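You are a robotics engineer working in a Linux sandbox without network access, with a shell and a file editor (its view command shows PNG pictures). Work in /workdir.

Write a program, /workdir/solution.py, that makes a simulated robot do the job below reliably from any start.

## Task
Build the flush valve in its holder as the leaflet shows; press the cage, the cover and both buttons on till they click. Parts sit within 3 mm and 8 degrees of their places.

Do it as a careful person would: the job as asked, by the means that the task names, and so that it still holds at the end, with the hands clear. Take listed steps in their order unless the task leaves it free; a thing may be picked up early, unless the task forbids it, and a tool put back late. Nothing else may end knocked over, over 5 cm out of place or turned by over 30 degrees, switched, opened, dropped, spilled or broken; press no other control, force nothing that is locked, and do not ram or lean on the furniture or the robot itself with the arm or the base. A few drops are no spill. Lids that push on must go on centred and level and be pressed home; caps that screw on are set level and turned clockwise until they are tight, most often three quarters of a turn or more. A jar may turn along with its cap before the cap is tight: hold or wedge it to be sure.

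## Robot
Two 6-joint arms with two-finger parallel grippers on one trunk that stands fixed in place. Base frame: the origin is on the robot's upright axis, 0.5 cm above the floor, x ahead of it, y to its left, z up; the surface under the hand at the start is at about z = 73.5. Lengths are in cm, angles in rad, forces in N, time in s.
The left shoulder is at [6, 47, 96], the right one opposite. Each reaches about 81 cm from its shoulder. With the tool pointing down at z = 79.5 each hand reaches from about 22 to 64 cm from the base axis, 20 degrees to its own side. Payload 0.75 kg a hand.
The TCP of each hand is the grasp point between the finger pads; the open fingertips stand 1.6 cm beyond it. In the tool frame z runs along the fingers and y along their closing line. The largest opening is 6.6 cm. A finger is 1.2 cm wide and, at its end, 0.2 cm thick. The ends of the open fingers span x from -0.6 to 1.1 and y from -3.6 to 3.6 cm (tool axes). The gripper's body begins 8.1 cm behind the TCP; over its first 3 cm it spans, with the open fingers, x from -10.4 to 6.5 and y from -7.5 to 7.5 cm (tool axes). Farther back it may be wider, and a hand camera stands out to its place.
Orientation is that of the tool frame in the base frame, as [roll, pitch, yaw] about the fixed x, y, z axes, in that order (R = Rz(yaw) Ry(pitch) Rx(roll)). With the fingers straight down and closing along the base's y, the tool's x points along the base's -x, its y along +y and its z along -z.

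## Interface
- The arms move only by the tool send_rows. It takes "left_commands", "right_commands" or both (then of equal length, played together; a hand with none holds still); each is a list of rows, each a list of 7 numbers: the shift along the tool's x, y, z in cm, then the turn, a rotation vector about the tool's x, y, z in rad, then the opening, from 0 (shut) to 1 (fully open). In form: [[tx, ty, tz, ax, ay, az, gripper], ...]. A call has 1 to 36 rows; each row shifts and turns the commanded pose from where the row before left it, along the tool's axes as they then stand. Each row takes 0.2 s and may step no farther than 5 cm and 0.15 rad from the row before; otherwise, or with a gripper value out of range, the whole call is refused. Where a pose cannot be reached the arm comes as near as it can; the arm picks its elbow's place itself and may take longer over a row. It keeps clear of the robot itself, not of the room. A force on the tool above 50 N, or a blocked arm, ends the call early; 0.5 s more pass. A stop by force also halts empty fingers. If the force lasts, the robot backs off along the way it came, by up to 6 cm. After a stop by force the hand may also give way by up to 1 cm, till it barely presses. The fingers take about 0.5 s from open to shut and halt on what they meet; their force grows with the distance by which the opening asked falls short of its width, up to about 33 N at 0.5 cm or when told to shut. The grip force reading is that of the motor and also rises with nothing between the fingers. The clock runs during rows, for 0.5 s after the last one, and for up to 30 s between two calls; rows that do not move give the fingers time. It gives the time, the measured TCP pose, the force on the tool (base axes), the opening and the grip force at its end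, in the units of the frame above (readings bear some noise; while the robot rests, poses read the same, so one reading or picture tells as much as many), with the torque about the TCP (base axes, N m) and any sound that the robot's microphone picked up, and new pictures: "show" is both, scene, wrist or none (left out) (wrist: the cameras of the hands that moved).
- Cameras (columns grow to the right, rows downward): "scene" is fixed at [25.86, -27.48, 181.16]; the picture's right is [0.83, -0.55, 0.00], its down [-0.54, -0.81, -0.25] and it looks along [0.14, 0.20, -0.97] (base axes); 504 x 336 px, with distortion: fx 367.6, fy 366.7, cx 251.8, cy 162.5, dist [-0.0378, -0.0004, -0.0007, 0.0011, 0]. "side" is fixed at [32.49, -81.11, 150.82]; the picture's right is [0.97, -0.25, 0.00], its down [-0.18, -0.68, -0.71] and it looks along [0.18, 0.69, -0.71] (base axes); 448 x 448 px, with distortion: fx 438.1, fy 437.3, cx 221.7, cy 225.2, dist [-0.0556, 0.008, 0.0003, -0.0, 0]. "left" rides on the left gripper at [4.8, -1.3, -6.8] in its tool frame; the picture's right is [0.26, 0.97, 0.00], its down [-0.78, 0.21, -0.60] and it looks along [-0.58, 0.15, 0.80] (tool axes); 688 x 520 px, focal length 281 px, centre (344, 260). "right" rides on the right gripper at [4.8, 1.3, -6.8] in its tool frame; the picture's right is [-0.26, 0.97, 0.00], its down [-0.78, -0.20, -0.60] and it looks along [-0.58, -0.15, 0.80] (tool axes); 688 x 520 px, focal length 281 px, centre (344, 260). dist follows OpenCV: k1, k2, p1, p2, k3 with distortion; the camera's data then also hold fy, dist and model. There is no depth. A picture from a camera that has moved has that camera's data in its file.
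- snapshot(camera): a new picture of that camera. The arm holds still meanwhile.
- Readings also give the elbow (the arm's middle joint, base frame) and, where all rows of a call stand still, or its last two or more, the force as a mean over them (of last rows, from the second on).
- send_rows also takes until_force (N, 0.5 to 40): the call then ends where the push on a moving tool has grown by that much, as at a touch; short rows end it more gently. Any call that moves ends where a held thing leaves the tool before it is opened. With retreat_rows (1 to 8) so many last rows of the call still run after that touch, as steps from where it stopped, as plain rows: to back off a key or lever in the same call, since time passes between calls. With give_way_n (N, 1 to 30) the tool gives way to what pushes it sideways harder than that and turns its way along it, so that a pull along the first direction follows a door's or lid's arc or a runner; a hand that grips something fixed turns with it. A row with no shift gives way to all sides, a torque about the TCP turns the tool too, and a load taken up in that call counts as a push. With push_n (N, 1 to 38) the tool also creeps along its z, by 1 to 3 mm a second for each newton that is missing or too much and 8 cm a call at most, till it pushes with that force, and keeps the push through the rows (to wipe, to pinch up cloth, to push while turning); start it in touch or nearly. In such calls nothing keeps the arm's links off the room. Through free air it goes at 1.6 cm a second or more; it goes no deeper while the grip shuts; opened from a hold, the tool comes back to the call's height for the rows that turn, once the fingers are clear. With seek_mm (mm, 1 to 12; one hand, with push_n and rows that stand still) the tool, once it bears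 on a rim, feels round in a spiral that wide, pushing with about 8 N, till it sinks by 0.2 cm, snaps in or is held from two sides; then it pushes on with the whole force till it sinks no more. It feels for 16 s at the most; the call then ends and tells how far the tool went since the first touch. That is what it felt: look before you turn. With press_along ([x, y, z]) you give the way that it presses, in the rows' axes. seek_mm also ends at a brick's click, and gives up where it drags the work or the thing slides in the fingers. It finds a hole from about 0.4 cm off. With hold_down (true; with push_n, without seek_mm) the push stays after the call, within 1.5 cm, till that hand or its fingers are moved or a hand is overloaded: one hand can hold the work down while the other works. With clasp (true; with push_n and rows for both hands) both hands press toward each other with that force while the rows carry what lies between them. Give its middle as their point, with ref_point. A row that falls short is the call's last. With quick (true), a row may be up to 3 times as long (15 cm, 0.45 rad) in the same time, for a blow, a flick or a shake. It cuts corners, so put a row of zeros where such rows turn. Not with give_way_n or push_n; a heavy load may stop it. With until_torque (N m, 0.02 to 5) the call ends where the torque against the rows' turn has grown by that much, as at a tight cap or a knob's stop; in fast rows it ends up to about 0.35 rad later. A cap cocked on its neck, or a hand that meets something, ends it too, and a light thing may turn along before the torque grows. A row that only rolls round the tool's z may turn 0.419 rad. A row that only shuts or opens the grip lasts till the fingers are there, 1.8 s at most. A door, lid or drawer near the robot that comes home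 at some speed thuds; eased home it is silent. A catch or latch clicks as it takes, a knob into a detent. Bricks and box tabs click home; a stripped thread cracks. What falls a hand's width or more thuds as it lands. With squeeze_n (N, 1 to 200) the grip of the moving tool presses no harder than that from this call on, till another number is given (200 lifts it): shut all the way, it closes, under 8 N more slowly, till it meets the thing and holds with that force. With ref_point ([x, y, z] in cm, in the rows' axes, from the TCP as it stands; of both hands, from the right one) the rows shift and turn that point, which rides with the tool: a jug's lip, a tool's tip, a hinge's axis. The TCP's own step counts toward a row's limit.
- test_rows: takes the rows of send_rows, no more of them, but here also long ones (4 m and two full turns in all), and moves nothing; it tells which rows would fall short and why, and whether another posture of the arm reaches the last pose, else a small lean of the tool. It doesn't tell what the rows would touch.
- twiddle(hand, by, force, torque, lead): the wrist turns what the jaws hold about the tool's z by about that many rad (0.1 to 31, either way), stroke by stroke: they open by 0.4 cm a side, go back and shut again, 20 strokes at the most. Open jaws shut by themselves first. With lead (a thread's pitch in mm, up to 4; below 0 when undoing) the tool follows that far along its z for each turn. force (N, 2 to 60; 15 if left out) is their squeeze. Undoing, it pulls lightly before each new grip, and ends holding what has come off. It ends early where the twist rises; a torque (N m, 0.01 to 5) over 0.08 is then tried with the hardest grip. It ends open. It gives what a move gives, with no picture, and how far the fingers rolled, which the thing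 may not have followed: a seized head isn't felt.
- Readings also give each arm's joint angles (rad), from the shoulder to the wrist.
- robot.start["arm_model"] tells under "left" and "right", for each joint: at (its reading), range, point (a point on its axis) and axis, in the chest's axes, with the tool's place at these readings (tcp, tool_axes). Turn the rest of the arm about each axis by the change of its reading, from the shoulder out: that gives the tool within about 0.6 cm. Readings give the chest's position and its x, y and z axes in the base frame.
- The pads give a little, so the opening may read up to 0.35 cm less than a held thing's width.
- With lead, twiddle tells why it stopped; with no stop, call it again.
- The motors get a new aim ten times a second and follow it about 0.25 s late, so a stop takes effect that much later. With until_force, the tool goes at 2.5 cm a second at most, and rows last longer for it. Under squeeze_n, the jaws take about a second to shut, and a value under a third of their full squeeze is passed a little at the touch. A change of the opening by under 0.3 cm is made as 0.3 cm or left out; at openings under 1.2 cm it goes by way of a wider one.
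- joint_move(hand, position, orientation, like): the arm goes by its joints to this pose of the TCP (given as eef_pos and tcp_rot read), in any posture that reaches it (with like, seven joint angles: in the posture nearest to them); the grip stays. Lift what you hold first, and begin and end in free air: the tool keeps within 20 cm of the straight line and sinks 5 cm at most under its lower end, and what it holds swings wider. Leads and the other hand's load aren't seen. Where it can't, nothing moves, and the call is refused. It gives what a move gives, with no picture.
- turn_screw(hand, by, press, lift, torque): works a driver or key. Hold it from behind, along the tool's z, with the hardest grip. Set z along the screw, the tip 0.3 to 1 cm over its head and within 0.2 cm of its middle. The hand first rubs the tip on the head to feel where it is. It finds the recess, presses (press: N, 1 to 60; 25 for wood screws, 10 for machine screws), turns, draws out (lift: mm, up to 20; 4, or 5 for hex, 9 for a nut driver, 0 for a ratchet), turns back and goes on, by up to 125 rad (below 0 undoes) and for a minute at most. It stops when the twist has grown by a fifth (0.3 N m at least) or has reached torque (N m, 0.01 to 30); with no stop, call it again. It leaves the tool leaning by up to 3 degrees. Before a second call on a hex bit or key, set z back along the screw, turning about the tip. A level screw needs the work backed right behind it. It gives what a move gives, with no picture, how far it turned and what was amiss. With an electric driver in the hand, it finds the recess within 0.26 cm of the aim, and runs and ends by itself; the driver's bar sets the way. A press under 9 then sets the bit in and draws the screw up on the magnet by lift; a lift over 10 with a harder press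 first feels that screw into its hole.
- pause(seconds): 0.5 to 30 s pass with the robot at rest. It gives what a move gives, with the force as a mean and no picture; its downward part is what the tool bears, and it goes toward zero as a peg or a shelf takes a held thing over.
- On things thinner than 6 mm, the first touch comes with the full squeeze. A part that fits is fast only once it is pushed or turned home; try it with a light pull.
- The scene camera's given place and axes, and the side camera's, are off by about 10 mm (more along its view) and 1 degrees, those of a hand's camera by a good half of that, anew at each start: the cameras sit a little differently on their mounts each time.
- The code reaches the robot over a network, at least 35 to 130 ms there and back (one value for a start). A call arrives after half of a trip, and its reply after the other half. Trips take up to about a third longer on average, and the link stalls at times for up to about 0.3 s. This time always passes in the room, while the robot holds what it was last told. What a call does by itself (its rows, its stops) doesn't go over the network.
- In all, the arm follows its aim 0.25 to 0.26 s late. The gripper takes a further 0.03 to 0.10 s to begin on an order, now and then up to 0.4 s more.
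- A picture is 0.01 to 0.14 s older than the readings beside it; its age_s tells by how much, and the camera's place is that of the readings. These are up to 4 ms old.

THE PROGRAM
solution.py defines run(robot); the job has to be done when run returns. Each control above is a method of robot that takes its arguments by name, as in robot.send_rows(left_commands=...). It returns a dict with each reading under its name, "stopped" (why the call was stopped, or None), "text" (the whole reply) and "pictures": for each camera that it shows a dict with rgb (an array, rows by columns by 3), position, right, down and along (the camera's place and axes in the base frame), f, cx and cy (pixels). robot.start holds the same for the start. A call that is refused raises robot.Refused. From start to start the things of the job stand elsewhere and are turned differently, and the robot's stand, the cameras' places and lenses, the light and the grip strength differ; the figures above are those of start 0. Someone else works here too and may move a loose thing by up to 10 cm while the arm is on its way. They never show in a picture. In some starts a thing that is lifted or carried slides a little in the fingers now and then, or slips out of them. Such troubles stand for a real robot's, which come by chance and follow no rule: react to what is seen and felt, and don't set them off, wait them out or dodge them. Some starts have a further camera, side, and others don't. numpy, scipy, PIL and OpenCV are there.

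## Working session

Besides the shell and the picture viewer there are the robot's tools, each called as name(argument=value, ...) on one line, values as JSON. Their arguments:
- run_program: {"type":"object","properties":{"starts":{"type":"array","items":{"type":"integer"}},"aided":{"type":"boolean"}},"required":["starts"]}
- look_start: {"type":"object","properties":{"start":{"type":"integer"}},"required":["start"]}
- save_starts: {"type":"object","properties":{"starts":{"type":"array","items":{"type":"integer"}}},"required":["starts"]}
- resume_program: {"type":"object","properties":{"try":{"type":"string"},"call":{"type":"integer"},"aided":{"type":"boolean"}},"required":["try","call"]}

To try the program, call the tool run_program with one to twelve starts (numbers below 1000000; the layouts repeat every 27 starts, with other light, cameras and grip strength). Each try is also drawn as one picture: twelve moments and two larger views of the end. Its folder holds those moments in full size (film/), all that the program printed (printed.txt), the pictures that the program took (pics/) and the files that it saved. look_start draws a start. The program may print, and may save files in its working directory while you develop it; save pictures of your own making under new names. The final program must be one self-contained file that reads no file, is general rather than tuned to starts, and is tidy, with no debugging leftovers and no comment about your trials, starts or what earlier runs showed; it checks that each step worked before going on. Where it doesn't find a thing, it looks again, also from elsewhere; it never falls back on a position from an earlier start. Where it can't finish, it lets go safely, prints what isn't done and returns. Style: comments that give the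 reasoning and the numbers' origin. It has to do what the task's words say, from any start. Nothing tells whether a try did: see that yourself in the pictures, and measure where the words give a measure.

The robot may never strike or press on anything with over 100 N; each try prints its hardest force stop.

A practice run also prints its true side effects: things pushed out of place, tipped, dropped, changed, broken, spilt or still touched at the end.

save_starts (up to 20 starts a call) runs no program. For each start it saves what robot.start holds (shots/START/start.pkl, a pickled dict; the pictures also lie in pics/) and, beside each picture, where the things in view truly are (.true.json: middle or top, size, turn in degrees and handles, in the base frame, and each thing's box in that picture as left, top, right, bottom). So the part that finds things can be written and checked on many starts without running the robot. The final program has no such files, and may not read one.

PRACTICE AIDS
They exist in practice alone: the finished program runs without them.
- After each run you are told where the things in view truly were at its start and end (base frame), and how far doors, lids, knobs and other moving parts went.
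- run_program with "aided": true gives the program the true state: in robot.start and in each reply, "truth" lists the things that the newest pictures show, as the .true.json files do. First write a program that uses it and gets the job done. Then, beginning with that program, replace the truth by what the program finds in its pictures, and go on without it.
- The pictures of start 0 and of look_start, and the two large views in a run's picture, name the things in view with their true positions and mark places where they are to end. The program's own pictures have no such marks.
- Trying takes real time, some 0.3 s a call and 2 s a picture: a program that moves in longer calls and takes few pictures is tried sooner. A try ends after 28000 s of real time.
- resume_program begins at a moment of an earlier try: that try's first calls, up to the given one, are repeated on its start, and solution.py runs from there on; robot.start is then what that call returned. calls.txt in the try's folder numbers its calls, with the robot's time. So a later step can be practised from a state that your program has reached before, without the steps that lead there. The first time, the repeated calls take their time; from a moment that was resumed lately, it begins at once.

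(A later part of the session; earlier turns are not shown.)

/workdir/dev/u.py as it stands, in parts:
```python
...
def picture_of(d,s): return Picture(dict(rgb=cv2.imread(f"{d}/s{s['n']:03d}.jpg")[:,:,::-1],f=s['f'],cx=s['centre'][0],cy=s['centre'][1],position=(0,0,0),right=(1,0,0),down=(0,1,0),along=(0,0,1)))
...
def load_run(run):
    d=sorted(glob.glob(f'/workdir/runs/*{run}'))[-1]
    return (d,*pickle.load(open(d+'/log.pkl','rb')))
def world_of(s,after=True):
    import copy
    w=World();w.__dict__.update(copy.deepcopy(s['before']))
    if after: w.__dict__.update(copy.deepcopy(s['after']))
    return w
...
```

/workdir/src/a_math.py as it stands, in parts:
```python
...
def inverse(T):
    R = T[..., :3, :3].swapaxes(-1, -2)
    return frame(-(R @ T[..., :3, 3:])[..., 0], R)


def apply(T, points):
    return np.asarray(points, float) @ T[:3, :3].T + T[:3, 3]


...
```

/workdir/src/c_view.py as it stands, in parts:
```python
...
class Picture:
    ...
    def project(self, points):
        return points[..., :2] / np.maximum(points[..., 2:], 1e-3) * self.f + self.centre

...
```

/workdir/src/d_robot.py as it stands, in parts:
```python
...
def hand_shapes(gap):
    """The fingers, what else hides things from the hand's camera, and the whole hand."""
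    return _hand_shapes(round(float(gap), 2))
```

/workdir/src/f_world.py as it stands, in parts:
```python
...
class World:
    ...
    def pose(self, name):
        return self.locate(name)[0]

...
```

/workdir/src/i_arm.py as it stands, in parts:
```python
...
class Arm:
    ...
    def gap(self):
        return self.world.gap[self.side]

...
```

View /tmp/a.png

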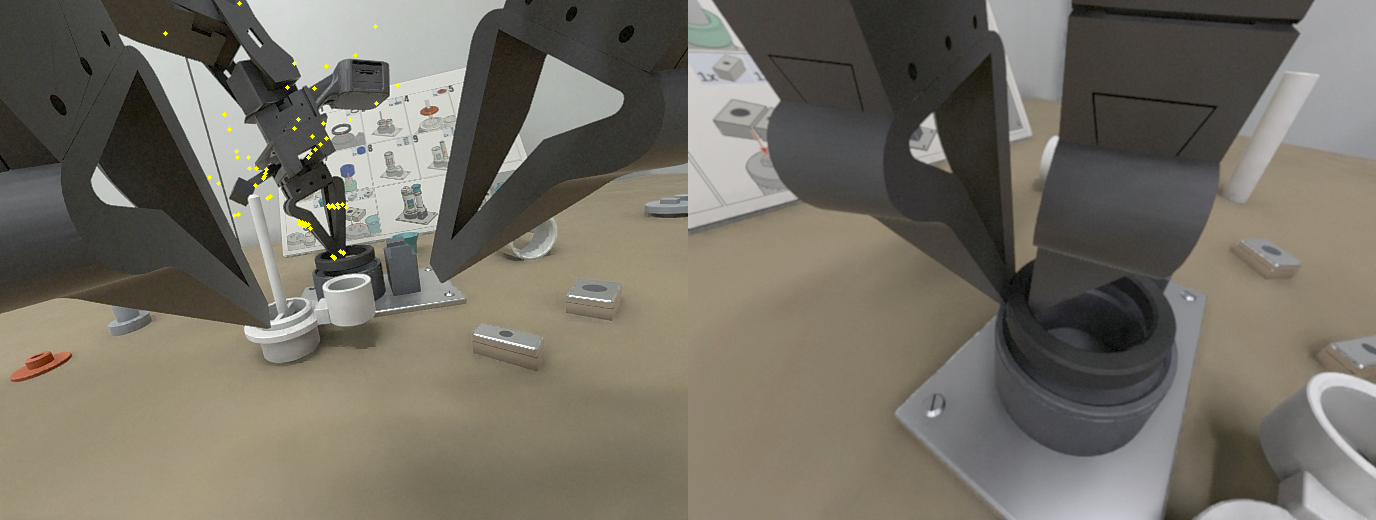

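```bash
cd /workdir && cat > /tmp/t.py <<'E'
from u import *
import itertools
def draw(run,n,side,S_=700):
    d,S,C=load_run(run)
    s=S[n];w=world_of(s);p=picture_of(d,s)
    T=inverse(w.pose(s['camera']))@w.pose(side)
    P=p.project(apply(T,hand_shapes(w.gap[side])[2].corners))
    c=p.project(apply(T,np.array([[0,0,-8.]])))[0];k=S_/(24*p.f/apply(T,np.array([0,0,-8.]))[2])
    A=np.array([[-k,0,S_/2+k*c[0]],[0,-k,S_/2+k*c[1]]])
    im=cv2.warpAffine((255*(p.rgb/255)**.5).astype(np.uint8),A,(S_,S_),flags=cv2.INTER_CUBIC)
    Q=(P@A[:,:2].T+A[:,2]).reshape(-1,8,2)
    for b,col in zip(Q[4:],[(255,255,0),(0,255,255),(255,0,255),(0,255,0),(255,0,0)]):
        for i,j in itertools.combinations(range(8),2):
            if bin(i^j).count('1')==1: cv2.line(im,tuple(b[i].astype(int)),tuple(b[j].astype(int)),col,1)
    print(n,'eye in tool',inverse(T)[:3,3])
    return im
cv2.imwrite('/tmp/a.png',np.hstack([draw('024_start143',82,'left'),draw('024_start143',55,'right')])[:,:,::-1])
E
dev/py /tmp/t.py
```

```text
82 eye in tool [  4.88 -26.49  -6.18]
55 eye in tool [-17.63  22.29  -1.82]
```

View /tmp/a.png

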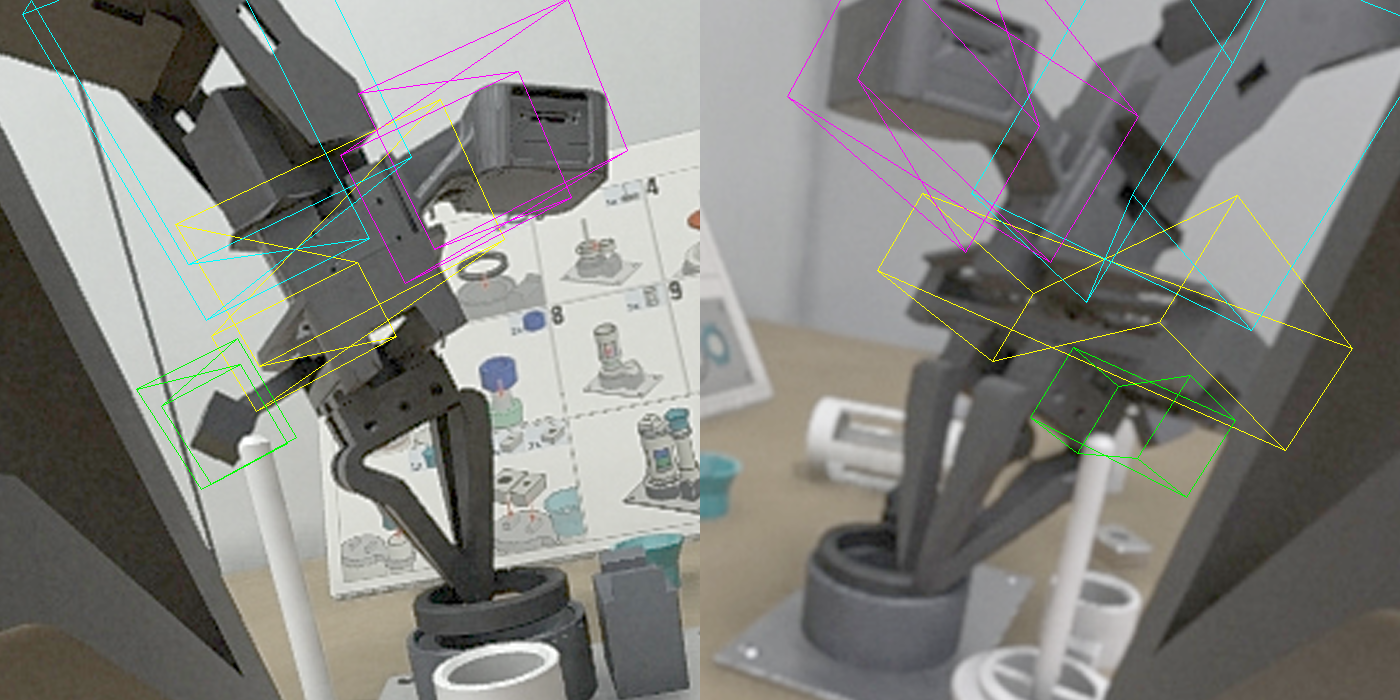

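```bash
cd /workdir && ls && ls runs 2>/dev/null | tail -20 && wc -l src/*.py && cat dev/x_press.py && cat dev/build.py
```

```text
bak
dev
pics
runs
shots
solution.py
src
start0
023_start116
023_start118
023_start119
023_start120
023_start121
023_start135
023_start136
023_start137
023_start138
023_start139
023_start140
023_start141
024_start120
024_start139
024_start142
024_start143
024_start144
024_start145
024_start146
024_start147
   113 src/a_math.py
   167 src/b_shape.py
   203 src/c_view.py
   116 src/d_robot.py
   164 src/e_parts.py
   149 src/f_world.py
   341 src/g_sight.py
   294 src/h_plan.py
   223 src/i_arm.py
    81 src/j_scout.py
   238 src/k_fit.py
   286 src/l_job.py
  2375 total


# leaves the hard pushes to the press from above
_press_home = Fitting.press_home
def press_home(self, forces):
    _press_home(self, (3,) if self.part.top and not self.move.threaded else forces)
Fitting.press_home = press_home
import glob,sys,re
final='final' in sys.argv
out=[]
for f in sorted(glob.glob('/workdir/src/*.py')):
    L=[l for l in open(f).read().split('\n') if not (l.endswith('#DEV') and (final or l.startswith('from ')))]
    out.append('\n'.join(L).strip('\n'))
s='\n\n\n'.join(out)+'\n'
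if not final: s+=open('/workdir/dev/debug_tail.py').read()
for a in sys.argv[1:]:
    if a.endswith('.py'): s+=open(a).read()
open('/workdir/solution.py','w').write(s);compile(s,'solution.py','exec');print(len(s.split('\n')),'lines')
```

```bash
cd /workdir && cat src/l_job.py
```

```text
from k_fit import *  #DEV


# ---------------------------------------------------------------------------
# The job: fetch, fit, check; after a setback, look afresh and go on.
# ---------------------------------------------------------------------------
class Lost(Exception):
    """The job can't go on."""


class Job:
    def __init__(self, robot):
        self.robot, self.world = robot, World()
        self.planner = Planner(self.world)
        self.arms = {}
        for side in SHOULDER:
            self.arms[side] = Arm(robot, self.planner, self.arms, side)
        self.scout = Scout(self.world, self.planner, self.arms)
        self.fitted = set()
        self.penalties = collections.defaultdict(lambda: np.zeros((len(SHOULDER), *TILTS.shape)))

    def sits_right(self, part):
        """The task allows 3 mm and 8 degrees; a little of that is kept for the measurement."""
        if self.world.parent[part.name] != part.carrier or part.clicks and part.name not in self.world.clicked:
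            return False
        error = misfit(self.world, part)
        return length(error[:3]) < 0.27 and length(error[3:]) < 7 * DEG

    def wants_push(self, part):
        """Whether a hard, tight part stands square in its last lead-in."""
        if not part.top or self.world.parent[part.name] != part.carrier:
            return False
        error = misfit(self.world, part)
        return length(error[:2]) < 0.2 and error[2] < part.entries[-1] * self.world.scale - 0.25 and length(error[3:]) < 6 * DEG

    def shun(self, part, move):
        """Makes a grip that failed, and those like it, dearer for the next plan."""
        unlike = np.hypot(wrap(AZIMUTHS - AZIMUTHS[move.grip]) / 2, wrap(TILTS - TILTS[move.grip])) / (12 * DEG)
        self.penalties[part][list(SHOULDER).index(move.side)] += np.exp(-unlike ** 2)

    def approach(self, part):
        """Plans a grip and brings the open hand before the part, until a close look agrees with the plan."""
        world, planner = self.world, self.planner
        for _ in range(6):
            if not self.scout.find({part.name}):
                self.seek_on_valve(part)
                raise Lost("it is nowhere to be seen") if part.name in world.missing else Setback("it is on the valve")
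            move = planner.next_move(part, place_of(world, part), self.penalties[part])
            if move is None:
                for arm, T in self.scout.closer(world.pose(part.name)[:3, 3], 20):
                    arm.move_to(T)
                    arm.look(search=True).confirm(part)
                raise Setback("no grip reaches it")
            arm, before = self.arms[move.side], world.pose(part.name)
            arm.opening = planner.opening(part.half_widths[move.grip]) / WIDEST
            arm.move_to(backed_off(before @ planner.grips(part)[move.grip], 1.2))
            arm.look(search=True).confirm(part)
            change = offset(before, part.turned_like(world.pose(part.name), before))
            if part.name not in world.missing and length(change * (1, 1, 1, 5, 5, 5)) < 1.2:
                return arm, move
            note("moved", part.name in world.missing, change)  #DEV
        raise Setback("it doesn't show clearly")

    def pick(self, arm, part, grip):
        world = self.world
        hold, width = self.planner.grips(part)[grip], 2 * part.half_widths[grip] * world.scale
        start = world.pose(part.name)

        def target():
            tool = part.turned_like(world.pose(part.name), start) @ hold
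            return raised(tool, max(0.15 - lowest(tool, hand_shapes(arm.gap)[0].corners).min(), 0))

        arm.slide(backed_off(target(), 0.45), 1.5)
        arm.settle(backed_off(target(), 0.4), within=0.2)
        arm.slide(target(), 0.6)
        arm.look()
        if part.name in world.missing or length(offset(arm.pose, target())[:3]) > 1:
            arm.slide(backed_off(arm.pose), 1.2)
            raise Setback("it isn't between the fingers")
        arm.settle(target(), within=0.12)
        # Rubber is held lightly, so that it stays round; 200 lifts the limit.
        arm.shut(10 if part.rubber else 200)
        note("gap", arm.gap, "expected", width, arm.reply[arm.side + "_gripper_force"])  #DEV
        # The pads give by up to 3.5 mm. A box that is taken askew turns toward the pads.
        if not (1.0 if part.askew[grip] else width - 0.5) < arm.gap < width + 0.3:
            arm.set_gap(width + 1.8)
            arm.slide(backed_off(arm.pose), 1.2)
            world.missing.add(part.name)
            raise Setback("the fingers missed it")
        # Closing has brought it to the middle between the pads, and square to them.
        held = inverse(arm.pose) @ part.turned_like(world.pose(part.name), start)
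        point = apply(held @ hold, PAD)
        across = held[:3, :3] @ hold[:3, 1] if part.boxy else unit((0, 1, 0) - held[1, 2] * held[:3, 2])
        held = frame((0, -point[1], 0)) @ about(point, swing(across, (0, 1, 0))) @ held
        world.put(part.name, held, np.zeros((6, 6)), arm.side)
        world.handled.add(part.name)

    def set_down(self, arm, part, T=None):
        """Puts a held part on the table, at the pose T or wherever it is left most upright."""
        world = self.world
        T = self.planner.refuge(arm.side, part) if T is None else T
        if T is None:
            raise Setback("there is no room to put it down")
        arm.move_to(raised(T, 4) @ inverse(world.value[part.name]))
        arm.check_hold(0.1, 2 * DEG)
        tool = part.turned_like(T, world.pose(part.name)) @ inverse(world.value[part.name])
        arm.slide(raised(tool, 0.7))
        arm.settle(raised(tool, 0.5), within=0.2)
        arm.slide(raised(tool, -0.1), 0.3, push=1)
        arm.let_go(None)
        if min(length(rest[2] - R[2]) for rest in part.rests for R in T[:3, :3] @ rot_z(part.spins)) > 0.15:
            # It was let go leaning, and has tipped onto one face or another.
            return self.write_off(part.name)
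        T = part.resting(T[:3, :3], apply(T, part.shape.middle * world.scale), world.scale)
        world.put(part.name, T, world.footing(part, T, 0.4, 6 * DEG))

    def write_off(self, name):
        self.world.hand_over(name, None)
        self.world.missing.add(name)
        self.world.clicked.discard(name)

    def spot_on_valve(self, part):
        """Looks for a part that was let go over its place; it may have slid down, tipped or fallen off."""
        world, name = self.world, part.name
        last, entry = world.value[name], part.entries[0] * world.scale
        T = inverse(world.pose(part.carrier)) @ part.turned_like(place_of(world, part), world.pose(name))
        doubt = spread((0.08, 0.08, 0.2), (2 * DEG, 2 * DEG, 3 * DEG))
        world.put(name, last, doubt, part.carrier)
        jostle(world)
        sights = [arm.look() for arm in self.arms.values()]
        slid = [last, *(T @ frame(np.outer(np.arange(0, entry + 0.4, 0.4), UP)))]
        tipped = [T @ frame(entry * UP, turn(rot_z(azimuth * DEG)[0] * tilt * DEG))
                  for tilt in (12, 24, 36) for azimuth in range(0, 360, 30)]
        merit = max(sight.fits[name].merit for sight in sights)
        for poses, doubt in ((slid, 4 * doubt), (tipped, spread(0.5, 7 * DEG))):
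            if merit < 0.6 or poses is slid and not self.sits_right(part):
                fits = [[sight.guess(name, P, doubt, sight.solids({name}), part.carrier) for sight in sights] for P in poses]
                merits = np.array([[fit.merit for fit in pair] for pair in fits])
                note("choose", merits.max(1) * 10)  #DEV
                # The clearer view counts double. Without a click, the part has most likely stayed where it was.
                scores = merits.sum(1) + merits.max(1)
                scores[0] += 0.25 * (poses is slid and name not in world.clicked)
                k, best = scores.argmax(), merits[scores.argmax()].argmax()
                if poses is slid or merits[k, best] > merit:
                    merit = merits[k, best]
                    world.put(name, poses[k] @ nudge(fits[k][best].step), doubt, part.carrier)
                    for sight in (sights[best], sights[1 - best]):
                        sight.follow(name)
        check_spin(world, part, sights)
        note("placed", np.array([s.fits[name].merit * 10 for s in sights]), misfit(world, part) / np.repeat([.1, DEG], 3))  #DEV
        if merit < (0.4 if name in world.clicked else 0.5):
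            self.write_off(name)

    def watch(self, point):
        """Turns both hands' cameras on a point of the valve; gives the arms that got there."""
        arms = []
        for arm in self.arms.values():
            post = self.planner.vantage(arm.side, point, BESIDE_FINGERS, (20, 24), (30, 20, 40))
            arm.opening = 1.0
            if post is not None and arm.try_move(post, margin=4):
                arms.append(arm)
        return arms

    def seek_on_valve(self, part):
        place = place_of(self.world, part)
        self.watch(apply(place, part.shape.middle))
        self.world.put(part.name, inverse(self.world.pose(part.carrier)) @ place, np.zeros((6, 6)), part.carrier)
        self.world.missing.discard(part.name)
        self.spot_on_valve(part)

    def press(self, part):
        move = self.planner.next_press(part, self.penalties[part.from_above])
        if move is None:
            raise Setback("no hand reaches its top")
        # Should another press be needed, it comes from another side.
        self.shun(part.from_above, move)
        Fitting(self.arms[move.side], part, move).run_from_above()
        self.spot_on_valve(part)

    def advance(self, part):
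        """Takes a part once, and fits it or sets it down for a better grip."""
        arm, move = self.approach(part)
        try:
            self.pick(arm, part, move.grip)
        except Setback:
            self.shun(part, move)
            raise
        if not move.threaded:
            arm.slide(raised(arm.pose, 3.5))
        arm.check_hold(0.12, 3 * DEG)
        if not move.final:
            return self.set_down(arm, part, move.end)
        Fitting(arm, part, move).run()
        arm.let_go(part.carrier)
        self.spot_on_valve(part)

    def recover(self):
        """Empties both hands: what is on its way in stays there, anything else goes back on the table."""
        world = self.world
        for arm in self.arms.values():
            if arm.held:
                part = PARTS[arm.held]
                error = misfit(world, part)
                astray = length(error[:2])
                if arm.gripping and (astray > OVER_PLACE or error[2] > part.entries[0] * world.scale - part.bite + 0.15):
                    with contextlib.suppress(Blocked):
                        arm.slide(raised(arm.pose, 2))
                    self.set_down(arm, part)
                elif astray < 3 * OVER_PLACE:    # A hand that slips off a part skids on by some centimetres.
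                    arm.let_go(part.carrier)
                    self.spot_on_valve(part)
                else:
                    arm.let_go(None)
                    self.write_off(part.name)

    def complete(self, part):
        """Works on one part until it sits right; tells whether it does."""
        self.world.in_work = part.name
        self.fitted.discard(part.name)
        note("==", part.name)  #DEV
        pressing = False
        for tries_left in range(11, -1, -1):
            try:
                self.recover()
                if self.sits_right(part):
                    self.fitted.add(part.name)
                    return True
                # If pressing it from above doesn't help, it is taken and squared up again.
                pressing = not pressing and self.wants_push(part)
                if tries_left:
                    (self.press if pressing else self.advance)(part)
            except Lost as reason:
                print(f"{part.name}: {reason}")
                return False
            except Exception as setback:    # Whatever the trouble, a fresh look is the way on.
                print(f"{part.name}: {setback}")
                if not isinstance(setback, Setback): note(traceback.format_exc())  #DEV
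                note("SETBACK", part.name, setback)  #DEV
        return False

    def inspect(self, parts):
        """A last look from either side at parts that are still in the open and may have been nudged."""
        world = self.world
        for part in parts:
            world.loosen(part.name, spread(0.05, DEG))
        sights = [arm.look() for arm in self.watch(world.pose("cover")[:3, 3])]
        for name in (part.name for part in parts):
            fits = [sight.fits[name] for sight in sights if sight.fits[name].amount > 40]
            note("inspect", name, np.array([fit.merit * 10 for fit in fits]), misfit(world, PARTS[name]) / np.repeat([.1, DEG], 3))  #DEV
            if fits and max(fit.support for fit in fits) < 0.3:
                self.write_off(name)

    def build(self, steps):
        self.scout.survey(self.robot.start)
        self.scout.find(set(PARTS))
        if "holder" in self.world.missing:
            raise Lost("the holder is nowhere to be seen")
        if all(self.complete(part) for part in steps):
            # The funnel and the buttons are the only parts that nothing holds down.
            self.inspect(steps[-3:])
            for part in steps[-3:]:
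                self.complete(part)

    def finish(self):
        """Puts down whatever is held and draws both hands back; one may first have to make room for another."""
        steps = [self.recover] + [arm.park for arm in self.arms.values()]
        for _ in range(3):
            done = 0
            for step in steps:
                    step()
                    done += 1
            if done == len(steps):
                return


def run(robot):
    job, steps = Job(robot), list(PARTS.values())[1:]
    try:
        job.build(steps)
    except Exception as reason:    # The hands must be emptied and drawn back whatever went wrong.
        print(f"Stopped: {reason}")
    finally:
        job.finish()
    left = [part.name for part in steps if part.name not in job.fitted]
    print("Not fitted: " + ", ".join(left) if left else "The valve is built.")
```

```bash
cd /workdir && cat src/k_fit.py
```

```text
from j_scout import *  #DEV


# ---------------------------------------------------------------------------
# Putting one held part in its place, with the other hand's camera watching.
# ---------------------------------------------------------------------------
def place_of(world, part):
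    """Where a part belongs, going by where its host has come to sit."""
    T = world.pose(part.host) @ frame(part.place * world.scale)
    if part.host == "cage":
        # The cage has no direction of its own.
        T = T @ frame(R=rot_z(yaw_of(inverse(T) @ world.pose("seat"))))
    return T


def misfit(world, part):
    """Shift and turn from a part's place to where it is."""
    T = world.pose(part.name)
    return offset(part.turned_like(place_of(world, part), T), T)


def jostle(world):
    """The seat only lies on its gasket, so a touch may shift and rock it with all that it carries."""
    if world.parent["seat"] == "holder":
        A = adjoint(frame(2.2 * UP))
        world.loosen("seat", A @ spread((0.05, 0.05, 0.01), 0.5 * DEG) @ A.T)


def check_spin(world, part, sights):
    """Makes sure of how a part in a hand or on the valve is turned round its axis."""
    name, parent, doubt = part.name, world.parent[part.name], spread(0.05, (DEG, DEG, 5 * DEG))
    poses = [world.value[name], *(world.value[name] @ part.false_spins)]
    merits = np.array([sum(s.guess(name, P, doubt, s.solids({name}), parent).merit for s in sights) for P in poses])
    # The right turn leads the wrong ones by 0.1 or more.
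    if merits.max() > merits[0] + 0.06:
        note("spun", name, 15 * merits.argmax(), merits[0], merits.max())  #DEV
        world.put(name, poses[merits.argmax()], doubt, parent)
        for sight in sights:
            sight.follow(name)


class Fitting:
    def __init__(self, arm, part, move):
        self.arm, self.watcher, self.part, self.move, self.world = arm, arm.other, part, move, arm.world
        self.entries = np.array(part.entries) * self.world.scale
        # Below these heights it is sure to be in each lead-in.
        self.insides = np.maximum(self.entries - part.bite, 0.25)
        self.planned_hold = inverse(arm.planner.grips(part)[move.grip])
        self.take_aim()

    def take_aim(self, guide=None):
        """Fixes the goal on the holder, so that it doesn't follow a host that the hand pushes aside."""
        world = self.world
        goal = self.part.turned_like(place_of(world, self.part), self.move.end)
        self.nose = self.part.nose * world.scale * bool(guide)
        if guide:
            top = apply(inverse(goal) @ world.pose(guide), SHAPES[guide].height * world.scale * UP)
            goal = goal @ frame((top - self.nose) * (1, 1, 0))
        self.goal = inverse(world.pose("holder")) @ goal

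    @property
    def error(self):
        """Shift of the part's nose and turn of the part, from the goal."""
        T = self.world.pose(self.part.name)
        goal = self.part.turned_like(self.world.pose("holder") @ self.goal, T)
        return offset(goal @ frame(self.nose), T @ frame(self.nose))

    @property
    def height(self):
        return self.error[2]

    @property
    def clicked(self):
        return self.part.clicks and self.part.name in self.world.clicked

    @property
    def led(self):
        """Tight rubber leans as it is pushed; a hand that leant along would only cock it more."""
        return self.part.rubber and self.part.tight and self.height < self.insides[0]

    def tool_for(self, height):
        world, part = self.world, self.part
        hold = world.value[part.name]
        if self.led:
            hold = about(apply(hold, part.shape.middle), self.planned_hold[:3, :3] @ hold[:3, :3].T) @ hold
        return world.pose("holder") @ self.goal @ frame(height * UP) @ inverse(hold)

    def look(self, shift=0.12, angle=2.5 * DEG, spin=False):
        """Both cameras see how the part sits in the hand, given about how far it may have slid and pivoted."""
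        arm = self.arm
        e0 = self.error  #DEV
        clear = [arm.check_hold(shift, angle), self.part.name in self.watcher.look().seen]
        # Rubber bends in the grip, and then matches its model less well.
        if not any(clear) and not self.part.rubber:
            raise Setback("it doesn't show clearly in the hand")
        if spin:
            check_spin(self.world, self.part, (arm.sight, self.watcher.sight))
        note("error", *(e / np.repeat([.1, DEG], 3) for e in (e0, self.error)))  #DEV
        pivoted = length(offset(self.planned_hold, self.world.value[self.part.name])[3:])
        room = hand_shapes(arm.gap)[2].distance(self.tool_for(0.8)[None], arm.planner.obstacles())[0]
        if pivoted > (8 if room < 0 and not self.led else 25) * DEG:
            raise Setback("it has turned too far in the fingers")

    def ease_and_look(self):
        self.arm.slide(self.arm.pose, push=0)
        jostle(self.world)
        self.look()

    def square(self, within):
        return length(self.error[:2]) < within and length(self.error[3:]) < 5 * DEG

    def bring(self, hold):
        """Brings the watcher to its post and, unless it is on its way in already, the part over its place."""
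        part, arm, watcher = self.part, self.arm, self.watcher
        entry, end = self.entries[0], self.move.end
        busy = [raised(end, h) @ inverse(hold) for h in (entry, 0, entry + 2.5, entry + 6.5)]
        post = arm.planner.vantage(
            watcher.side, end[:3, 3] + UP * (0.6 * entry + 0.3 * part.shape.height), UP, (16, 19, 22, 26, 31, 37), (30, 40, 20, 10),
            busy + [backed_off(busy[1])], apply(raised(end, entry), part.shape.skin[::3]))
        watcher.opening = 1.0
        early = post is not None and arm.planner.arm_gaps(watcher.side, watcher.joints_for(post)).min() > 6
        early = early and watcher.try_move(post)
        if not self.move.threaded:
            arm.move_to(busy[2], margin=3 if early else 10)
        if post is not None and not early:
            if arm.planner.arm_gaps(watcher.side, watcher.joints_for(post)).min() < 3:
                watcher.park()
            watcher.try_move(post)

    def sink(self, level, most, push=0, stride=0.8):
        """Lowers the part to a height or a click, pushing with up to most newtons. Gives the last push."""
        arm, astray = self.arm, length(self.error[:2]) + 0.3
        for _ in range(50):
            before = self.height
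            # Pushed hard onto a rim, a part makes the soft arm skid sideways.
            skids = push > 12 and length(self.error[:2]) > astray
            if before < level or self.clicked or skids:
                break
            step = np.clip(before - max(level - 0.15, -0.1), 0.15, stride)
            arm.slide(self.tool_for(before - step), 0.4, push=push)
            note("sink", round(push), self.error / np.repeat([.1, DEG], 3), arm.reply[arm.side + "_force"], arm.gap)  #DEV
            lag = step - (before - self.height)
            stuck = lag > 0.7 * step
            if stuck and push >= most:
                break
            # An arm that lags bears down with about 6 N a cm, but also sideways; so its lag is
            # turned into a straight push for the next step, and slow going is met with short steps.
            push = np.clip(push + 6 * (lag - 0.05) + 3 * stuck, 0, most)
            stride = np.clip(2 * (step - lag), 0.2, 0.8)
        return push

    def back_out(self, entry):
        self.arm.slide(raised(self.arm.pose, max(entry + 1.3 - self.height, 0.5)))
        jostle(self.world)

    def enter(self):
        """Gets the part past its lead-ins. The arm scatters by a millimetre, so it may take some tries."""
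        arm, failures = self.arm, 0
        while self.height > self.insides[-1] and not self.clicked:
            k = np.argmax(self.height > self.insides)
            entry, inside, guide = self.entries[k], self.insides[k], None if k else self.part.guide
            depth = max(entry - 0.52, 0.18)
            self.take_aim(guide)
            self.sink(entry + 1, 8)
            self.look(0.05, 1.5 * DEG, spin=failures > 0)
            self.take_aim(guide)
            arm.settle(self.tool_for(min(entry + 0.35, self.height)), apply(self.world.value[self.part.name], self.nose), 0.1)
            self.sink(depth, 4)
            self.ease_and_look()
            # If it is stuck although centred, the fit is a tight one and wants a firm push.
            # Only rubber and catches need their full force right at the lead-in.
            if self.height > inside and self.square(0.1 + 0.02 * failures):
                firm = 14 + failures * (4 if self.part.rubber or self.part.clicks else 1)
                self.sink(depth - 0.05, min(firm, HARDEST_PUSH), push=6, stride=0.2)
                self.ease_and_look()
            if self.height > inside and not self.clicked:
                failures += 1
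                if failures > 7:
                    raise Setback("it doesn't go in")
                self.back_out(entry)

    def press_home(self, forces):
        """Presses in rounds, each harder, and looks between them: the part may have slid in the fingers."""
        part, arm = self.part, self.arm
        for most in forces:
            self.take_aim()
            hold = self.world.value[part.name]
            # Under a hard push the pads and the gasket give by up to 3 mm.
            push = self.sink(-0.35 if part.clicks else 0.12, most, stride=0.25 if part.tight else 0.8)
            if not part.clicks and self.height < 0.12:
                arm.slide(self.tool_for(self.height - 0.15), push=push + 3)
            self.ease_and_look()
            if self.clicked or not part.clicks and self.height < 0.17:
                return
            # Once the fingers slide on it, a harder push would only make them skid down its side.
            if part.top and offset(hold, self.world.value[part.name])[2] > 0.2:
                return
            if part.clicks and not self.square(0.15):
                # Drawn back a little, a jammed part comes free and can be squared up.
                arm.slide(self.tool_for(self.height + 0.4), push=0)

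    def run(self):
        self.bring(self.world.value[self.part.name])
        self.look(spin=True)
        if self.move.threaded and abs(self.error[5]) > 10 * DEG and not self.clicked:
            self.back_out(self.entries[0])
        self.enter()
        if self.move.threaded or self.part.tight and not self.part.rubber:
            self.press_home((20, 28, HARDEST_PUSH, HARDEST_PUSH))
        else:
            # A loose part that hangs is mostly just wedged by the hand, and drops home once it
            # is let go. Tight rubber stays where it is, and can then be taken with flat fingers.
            self.press_home((14 if self.part.tight else 10,))

    def run_from_above(self):
        """Presses the part home with the fingers on its top; this takes no friction, as a push by the grip does."""
        world, part, arm = self.world, self.part, self.arm

        def over_top():
            return part.turned_like(world.pose(part.name), self.move.end) @ arm.planner.grips(part.from_above)[self.move.grip]

        arm.opening = 2 * part.from_above.half_widths[self.move.grip] * world.scale / WIDEST
        arm.move_to(backed_off(over_top()))
        self.bring(inverse(over_top()) @ self.move.end)
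        for height in (1, 0):
            arm.look()
            self.watcher.look()
            arm.slide(raised(over_top(), height), 0.6)
        arm.settle(over_top())
        arm.slide(raised(over_top(), -HOVER), 0.3, push=1)
        world.hand_over(part.name, arm.side)
        try:
            self.sink(-0.35 if part.clicks else -0.1, HARDEST_PUSH, push=3, stride=0.25)
            arm.slide(arm.pose, push=0)
        finally:
            world.hand_over(part.name, part.carrier)
        arm.slide(raised(arm.pose, 1), 0.6)
        arm.slide(backed_off(arm.pose, 0.7), 1.2)
```

```bash
cd /workdir && cat src/d_robot.py src/e_parts.py
```

```text
from c_view import *  #DEV


# ---------------------------------------------------------------------------
# The robot's build: link lengths and joint ranges as in its arm model, the
# hand as in its description and as its own camera shows it.
# ---------------------------------------------------------------------------
SHOULDER = {"left": frame((6, 47, 96)), "right": frame((6, -47, 96))}
OTHER = {"left": "right", "right": "left"}
UPPER_ARM, CRANK = np.hypot(5.955, 30), np.arctan2(5.955, 30)
FOREARM, HAND = 30.0, 19.97
JOINT_AXES = (2, 1, 1, 2, 1, 2)
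# The elbow stays 20 degrees short of straight and the wrist 12 degrees, since
# a straight joint would let the arm choose another posture than the planned one.
LOWEST = np.array([-2.0, -1.7, CRANK + 20 * DEG, -2.95, 12 * DEG, -2.95])
HIGHEST = np.array([2.0, 1.2, 2.9, 2.95, 2.1, 2.95])
# A motor's aim may lie beyond these, up to the joint's true end.
AIM_RANGE = (-3.04, -1.8, CRANK + 4 * DEG, -3.04, 2 * DEG, -3.04), (3.04, 1.218, 3.1, 3.04, 2.19, 3.04)
# How hard each joint pulls toward its aim, in N cm per rad (from pressing on a fixed surface).
STIFFNESS = np.array([7600, 26500, 22700, 5000, 10500, 5000])
# Push fits take up to about 28 N; the robot stops itself at 50 N.
HARDEST_PUSH = 36
WIDEST = 6.6
# The shoulders stand on a deck. The robot keeps its hands off this x and z of the
# deck's front edge, and this far from the shoulders' upright axes (found with test_rows).
DECK, COLUMN = (17.6, 83.2), 9.0
# The middle of the last square centimetre of a finger's pad, in the tool frame.
PAD = np.array([0.34, 0.0, 1.1])
# On the camera's side of the fingers: the corner of their tips, and the middle of their straight edges.
TIP, EDGE = np.array([0.836, 0.0, 1.6]), np.array([1.187, 0.0, -0.2])
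# Midway between the two hands' cameras, in the tool frame.
LENS = (4.8, 0.0, -6.8)
DOWN = np.diag([-1.0, 1.0, -1.0])
BLACK = (25, 25, 25)
LINK = Shape(BLACK, blocks=[block((-3.5, 3.5), (-4, 4), (-3, 32))], spacing=1.5)


def joint_frames(q):
    """The frame after each of the six joints, from the shoulder; the last one is the tool's."""
    q = np.moveaxis(q, -1, 0)
    steps = [(0, rot_z(q[0])), (0, rot_y(q[1] + CRANK)), (UPPER_ARM, rot_y(q[2] - CRANK)),
             (FOREARM, rot_z(q[3])), (0, rot_y(q[4])), (HAND, rot_z(q[5]))]
    return list(itertools.accumulate((frame(reach * UP, R) for reach, R in steps), np.matmul))


def tool_at(q):
    return joint_frames(q)[-1]


def joints_for(T):
    """The joint angles, elbow up, for a tool pose given from the shoulder."""
    wrist = T[..., :3, 3] - HAND * T[..., :3, 2]
    span = length(wrist)
    waist, pitch = np.arctan2(wrist[..., 1], wrist[..., 0]), np.arccos(wrist[..., 2] / span)
    upper, fore = (pitch + side * np.arccos(np.clip((a * a + span ** 2 - b * b) / (2 * a * span), -1, 1))
                   for side, a, b in ((-1, UPPER_ARM, FOREARM), (1, FOREARM, UPPER_ARM)))
    R = rot_y(-fore) @ rot_z(-waist) @ T[..., :3, :3]
    return np.stack([waist, upper - CRANK, fore - upper + CRANK, np.arctan2(R[..., 1, 2], R[..., 0, 2]),
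                     tilt_of(R), np.arctan2(R[..., 2, 1], -R[..., 2, 0])], -1)


def levers(q):
    """The lever that the tool's weight has on each joint, signed like the rise it makes."""
    frames = joint_frames(q)
    return np.stack([np.cross(F[..., :3, axis], (frames[-1] - F)[..., :3, 3])[..., 2]
                     for F, axis in zip(frames, JOINT_AXES)], -1)


def jacobian(q):
    """The nudge of the tool, in its own axes, for a turn of each joint."""
    frames = joint_frames(q)
    back = inverse(frames[-1])
    return np.array([adjoint(back @ F)[:, 3 + axis] for F, axis in zip(frames, JOINT_AXES)]).T


def strain(q):
    """How awkward a posture is: 0 when easy, about 1 for each joint at a limit, infinite beyond."""
    room = np.minimum(q - LOWEST, HIGHEST - q) / (np.array([10, 5, 25, 90, 25, 50]) * DEG)
    return np.where(room.min(-1) < 0, np.inf, np.sum(np.maximum(1 - room, 0) ** 2, -1))


def body_room(poses, shape):
    """How far a solid stays from the deck and the shoulders, for poses in the base frame."""
    room = np.full(len(poses), 9.0)
    near = (poses[:, 0, :3] @ shape.corners.T).min(1) + poses[:, 0, 3] < DECK[0] + 4
    x, y, z = (poses[near, :3, :3] @ shape.skin.T + poses[near, :3, 3:]).transpose(1, 0, 2)
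    axis = SHOULDER["left"][:2, 3]
    room[near] = np.minimum(np.maximum(x - DECK[0], z - DECK[1]),
                            np.hypot(x - axis[0], np.abs(y) - axis[1]) - COLUMN).min(1)
    return room


def leaning(azimuth, tilt):
    """The tool's axes with a level closing line, the fingers tilted from straight down to an azimuth.

    With a positive tilt the hand's camera is underneath.
    """
    return rot_z(azimuth) @ rot_y(-tilt) @ DOWN


@functools.lru_cache(maxsize=None)
def _hand_shapes(gap):
    finger = block((-1.75, 1.694), (0.435, 2.126), (-2.8, 1.6), (-0.159, 0.836), (0, 0.166))
    knuckle = block((-2.8, 2.6), (0.7, 3.1), (-8.1, -2.5), (-1.8, 1.8), (0.35, 2.6))
    fingers, knuckles = ([(b + (0, gap / 2, 0)) * (1, side, 1) for side in (1, -1)] for b in (finger, knuckle))
    rest = knuckles + [block((-3.5, 3.5), (-7.5, 7.5), (-11.5, -8.1)),    # rail
                       block((-3.5, 3.5), (-4, 4), (-22, -11.5)),         # motors
                       block((-11.1, -3.5), (-2.3, 2.3), (-14, -9.3))]    # bracket
    camera = block((3.3, 6.5), (-3, 3), (-9.5, -6.3))
    return (Shape(BLACK, blocks=fingers, spacing=0.12), Shape(BLACK, blocks=rest, spacing=1.5),
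            Shape(BLACK, blocks=fingers + rest + [camera], spacing=0.8))


def hand_shapes(gap):
    """The fingers, what else hides things from the hand's camera, and the whole hand."""
    return _hand_shapes(round(float(gap), 2))
from d_robot import *  #DEV


# ---------------------------------------------------------------------------
# The kit. The proportions were measured in close-up pictures; its actual size
# is one common scale that the program measures anew. Each part's frame has z
# along the valve's axis, from the part's foot, and x toward the overflow pipe.
# ---------------------------------------------------------------------------
WHITE, GREY, CHROME = (190, 190, 182), (115, 115, 122), (120, 120, 115)
PIPE_X = 5.15
LUGS = (-0.94, 1.29)


def button(half_width, dot):
    """A box with a bevelled top. The dot on it and the pocket below stand proud, so that their edges count."""
    xs, ys = np.outer((half_width, 1.66), (-1, 1))
    bevel = np.array([0.07, -0.07])
    return Shape(CHROME, [(0, ring(0, dot, 1.3, 1.43))],
                 [block(xs, ys, (0, 1.29)), block(xs, ys, (1.29, 1.39), tuple(xs + bevel), tuple(ys + bevel)),
                  block((-0.46, 0.46), (-0.93, 0.93), (-0.001, 0.1))], spacing=0.15, shiny=True)


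SHAPES = {
    "holder": Shape(
        (60, 60, 64), [(0, [(2.23, 0.6), (3.43, 0.6), (3.43, 3.65), (3.15, 3.65), (3.15, 3.33), (2.23, 3.33)])],
        [block((-5.61, 9.58), (-4.62, 4.62), (0, 0.6)), block((3.93, 6.47), (-2.15, 2.15), (0.6, 4.31))]
        + [block((4.3, 6.1), (1.72, 2.17), (4.31, 5.21), top_ys=(2.08, 2.17)) * (1, side, 1) for side in (1, -1)],
        spacing=0.35, shiny=True),
    "gasket": Shape((28, 28, 28), [(0, ring(2.23, 2.97, 0, 0.8))]),
    "seat": Shape(
        WHITE,
        [(0, [(1.79, 0), (2.08, 0), (2.08, 2.19), (2.97, 2.19), (2.97, 2.59), (2.16, 2.59), (2.16, 3.06),
              (2.01, 3.23), (1.79, 3.23)]),
         (0, [(0, 2.61), (0.39, 2.61), (0.39, 11.45), (0.2, 11.67), (0, 11.67)]),
         (PIPE_X, [(0, 2.24), (1.68, 2.24), (1.68, 4.67), (1.33, 4.67), (1.33, 2.65), (0, 2.65)])],
        [block((2.74, 3.75), (-0.96, 0.96), (2.17, 3.27)), block((-0.1, 0.1), (-1.8, 1.8), (1.81, 2.61))]),
    "seal": Shape((150, 40, 35), [(0, [(0.45, 0), (2.07, 0), (2.07, 0.27), (0.88, 0.27), (0.88, 1.11),
                                       (0.78, 1.21), (0.45, 1.21)])]),
    "tube": Shape(GREY, [(0, [(0.95, 0), (1.98, 0), (1.98, 1.09), (1.08, 1.09), (1.08, 7.12), (0.94, 7.26),
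                              (0.45, 7.26), (0.45, 1.0), (0.95, 1.0)])]),
    "green float": Shape((45, 120, 60), [(0, ring(1.14, 2.08, 0, 1.98, 0.13))]),
    "blue float": Shape((45, 85, 165), [(0, ring(1.14, 2.08, 0, 2.74, 0.13))]),
    "cage": Shape(
        WHITE, [(0, ring(2.23, 2.58, 0, 1.37)), (0, ring(2.23, 2.58, 6.14, 9.06))],
        [block((2.21, 2.50), (-0.60, 0.60), (1.27, 6.23), yaw=yaw * DEG) for yaw in (45, 135, 225, 315)]),
    "pipe": Shape(WHITE, [(0, ring(1.08, 1.28, 0, 12.08))]),
    "cover": Shape(
        GREY,
        [(0, [(0, 0), (2.16, 0), (2.16, 0.69), (2.65, 0.69), (2.65, 1.47), (2.56, 1.59), (0, 1.59)]),
         (PIPE_X, ring(1.37, 1.72, 0.81, 1.59))],
        [block((2.30, 3.73), (-0.88, 0.88), (0.81, 1.56))]
        + [block((x - 0.31, x + 0.31), (-0.79, 0.79), (1.59, 2.28), (x - 0.20, x + 0.20), (-0.79, 0.79)) for x in LUGS]),
    "funnel": Shape((35, 135, 130), [(0, [(1.40, 0), (1.56, 0), (1.56, 1.44), (2.07, 2.75), (1.81, 2.75),
                                          (1.29, 1.40), (1.08, 1.40), (1.08, 1.18), (1.40, 1.18)])]),
    "big button": button(1.15, 0.64),
    "small button": button(0.71, 0.34),
}

# Grips are tried from all these sides of a part and at all these tilts to its axis.
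AZIMUTHS, TILTS = np.meshgrid(np.arange(0, 360, 10) * DEG, np.arange(-180, 180, 5) * DEG, indexing="ij")
# Fingers that are to press on a part's top are first lined up this high over it.
HOVER = 0.35


class Part:
    """What the leaflet and the part's shape say about handling it.

    host, place: the part that locates it, and where its origin lies in that part's frame.
    entries: heights above its place at which it meets a lead-in, from the top down.
    guide: the part that it meets first, if that one may stand a little off its host's axis.
    grips: heights and half widths at which the pads take it from its head's side and from its foot's.
    half_length: a box's half width along y.
    wall: how far from its axis it is taken, if it is too soft to be taken across.
    fit: whether it is "loose", "tight" or "clicks"; bite: how deep in a lead-in it is sure to be in.
    top: the x and z at which it can be pressed from above, and half the fingers' gap for that.
    folds: how many times it looks the same in a turn (0: round); reversible: also upside down.
    """

    def __init__(self, name, host, place, entries, *grips, folds=0, reversible=False, fit="loose",
                 bite=0.45, wall=0.0, half_length=0.0, guide=None, rubber=False, top=None):
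        self.name, self.shape, self.host, self.entries = name, SHAPES[name], host, entries
        self.place = np.array([place[0], 0.0, place[1]])
        heights, half_widths = (np.where(np.abs(TILTS) < 92 * DEG, *ends) for ends in zip(grips[0], grips[-1]))
        self.grip_points, self.boxy = np.multiply.outer(heights, UP), half_length > 0
        # Every second tilt takes the wall on the other side.
        self.aside = np.outer((-1) ** np.arange(TILTS.shape[1]), (0, wall, 0))
        across_box = np.round(half_widths * np.abs(np.sin(AZIMUTHS)) + half_length * np.abs(np.cos(AZIMUTHS)), 2)
        self.half_widths = across_box if self.boxy else half_widths
        self.askew = self.boxy * np.round(np.abs(wrap(AZIMUTHS, 90 * DEG)), 2)
        self.folds, self.reversible, self.rubber, self.top = folds, reversible, rubber, top
        self.tight, self.clicks, self.bite = fit != "loose", fit == "clicks", bite
        # Lightly held rubber is pushed by the fingers' lowest corners, and cocks unless these lie on
        # its axis (at 45 degrees). Best of all, at 80 degrees, the fingers' edges lie flat on it.
        self.cocking = (rubber and self.tight) * ~np.isclose(TILTS, 80 * DEG) * (1.5 + 4 * np.abs(TILTS - 45 * DEG))
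        # The point that has to meet the guide's axis.
        self.guide, self.nose = guide, np.array([PIPE_X * (guide == "pipe"), 0, 0])
        self.spins = np.linspace(0, 2 * np.pi, folds or 24, endpoint=False)
        # A mostly round part matches a picture fairly well at any of these turns from the true one.
        self.false_spins = frame(R=rot_z(np.arange(15, 360 // folds if folds and not self.boxy else 0, 15) * DEG))
        self.carrier = "holder" if host == "holder" else "seat"

    def turned_like(self, T, other):
        """The pose T, turned as near to another as leaves the part looking the same."""
        yaw = yaw_of(inverse(T) @ other)
        return T @ frame(R=rot_z(yaw - (wrap(yaw, 2 * np.pi / self.folds) if self.folds else 0)))

    def from_above(self):
        """A twin whose grips are ways to press it: with the tips on a solid top, with level edges across a ring."""
        x, z, half_gap = self.top
        twin = Part(self.name, self.host, self.place[::2], self.entries, (z + HOVER, half_gap))
        twin.grip_points[..., 0] = x
        point, tilts = (EDGE, [80]) if half_gap else (TIP, range(5, 50))
        twin.aside, twin.cocking = PAD - point, np.where(np.isin(np.round(TILTS / DEG), tilts), 0, np.inf)
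        return twin

    def rests(self):
        """The turns that lay it on each face it can rest on, upright first; its axis leans toward x."""
        points = self.shape.points - self.shape.skin.mean(0)
        faces = ConvexHull(points).equations
        downs = [-UP]
        for face in faces[np.argsort(-faces[:, 3])] if self.host else ():
            down = face[:3] * (1, 1, -1 if self.reversible and face[2] > 0 else 1)
            # It rests on a face of its hull if tipping it a little, whichever way, doesn't lower its middle.
            tipped = rot_z(np.arange(12) * 30 * DEG) @ rot_y(10 * DEG)[2] @ swing(UP, face[:3]).T
            stable = np.all((points @ tipped.T).max(0) > -face[3] - 0.02)
            alike = rot_z(np.linspace(0, 2 * np.pi, (self.folds or 36) + 1)) @ down
            if stable and np.max(alike @ np.transpose(downs)) < np.cos(20 * DEG):
                downs.append(down)
        turns = [swing(down, -UP) for down in downs]
        return [R if abs(R[2, 2]) > 0.999 else rot_z(-np.arctan2(R[1, 2], R[0, 2])) @ R for R in turns]

    def attitudes(self, step):
        """For each face that it can rest on, its turns at every step of yaw that makes it look different."""
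        for rest in self.rests:
            folds = (self.folds or 360) if abs(rest[2, 2]) > 0.999 else 1 + self.reversible
            yield rot_z(np.arange(0, 2 * np.pi / folds - 1e-6, step)) @ rest

    def resting(self, R, spot, scale):
        """Its pose when it lies on the table turned by R, with its middle over a spot."""
        middle = R @ self.shape.middle * scale
        return frame((*(spot[:2] - middle[:2]), -scale * np.min(self.shape.points @ R[2])), R)


# In the leaflet's order.
PARTS = {part.name: part for part in (
    Part("holder", None, (0, 0), (), (0, 0), folds=1),
    Part("gasket", "holder", (0, 3.5), (0.3,), (0.95, 0.4), reversible=True, wall=2.57, rubber=True),
    Part("seat", "holder", (0, 2.19), (2.15, 1.15), (7.0, 0.39), (0.9, 2.08), folds=1, guide="gasket"),
    Part("seal", "seat", (0, 3.27), (8.4,), (1.23, 0.88), (0.1, 2.07), fit="tight", bite=0.15, rubber=True),
    Part("tube", "seat", (0, 3.68), (7.05,), (5.0, 1.08), (0.55, 1.98)),
    Part("green float", "tube", (0, 1.12), (6.15,), (1.3, 2.08), reversible=True),
    Part("blue float", "tube", (0, 3.11), (4.15,), (1.8, 2.08), reversible=True),
    Part("cage", "seat", (0, 2.61), (6.9, 0.7), (7.7, 2.57), (0.7, 2.57), folds=4, fit="clicks",
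         guide="blue float", top=(0, 9.06, 1.98)),
    Part("pipe", "seat", (PIPE_X, 2.6), (2.07,), (7.5, 1.28), reversible=True, fit="tight", top=(0, 12.08, 0.83)),
    Part("cover", "cage", (0, 8.39), (2.87, 0.67), (1.4, 2.65), (1.0, 2.65), folds=1, fit="clicks",
         guide="pipe", top=(np.mean(LUGS), 1.59, 0)),
    Part("funnel", "pipe", (0, 10.92), (1.16,), (2.6, 2.08), (0.6, 1.56)),
    Part("big button", "cover", (LUGS[0], 1.58), (0.68,), (1.0, 1.15), (0.45, 1.15), folds=2, fit="clicks",
         half_length=1.66, top=(0, 1.4, 0)),
    Part("small button", "cover", (LUGS[1], 1.58), (0.68,), (1.0, 0.71), (0.45, 0.71), folds=2, fit="clicks",
         half_length=1.66, top=(0, 1.4, 0)))}
```

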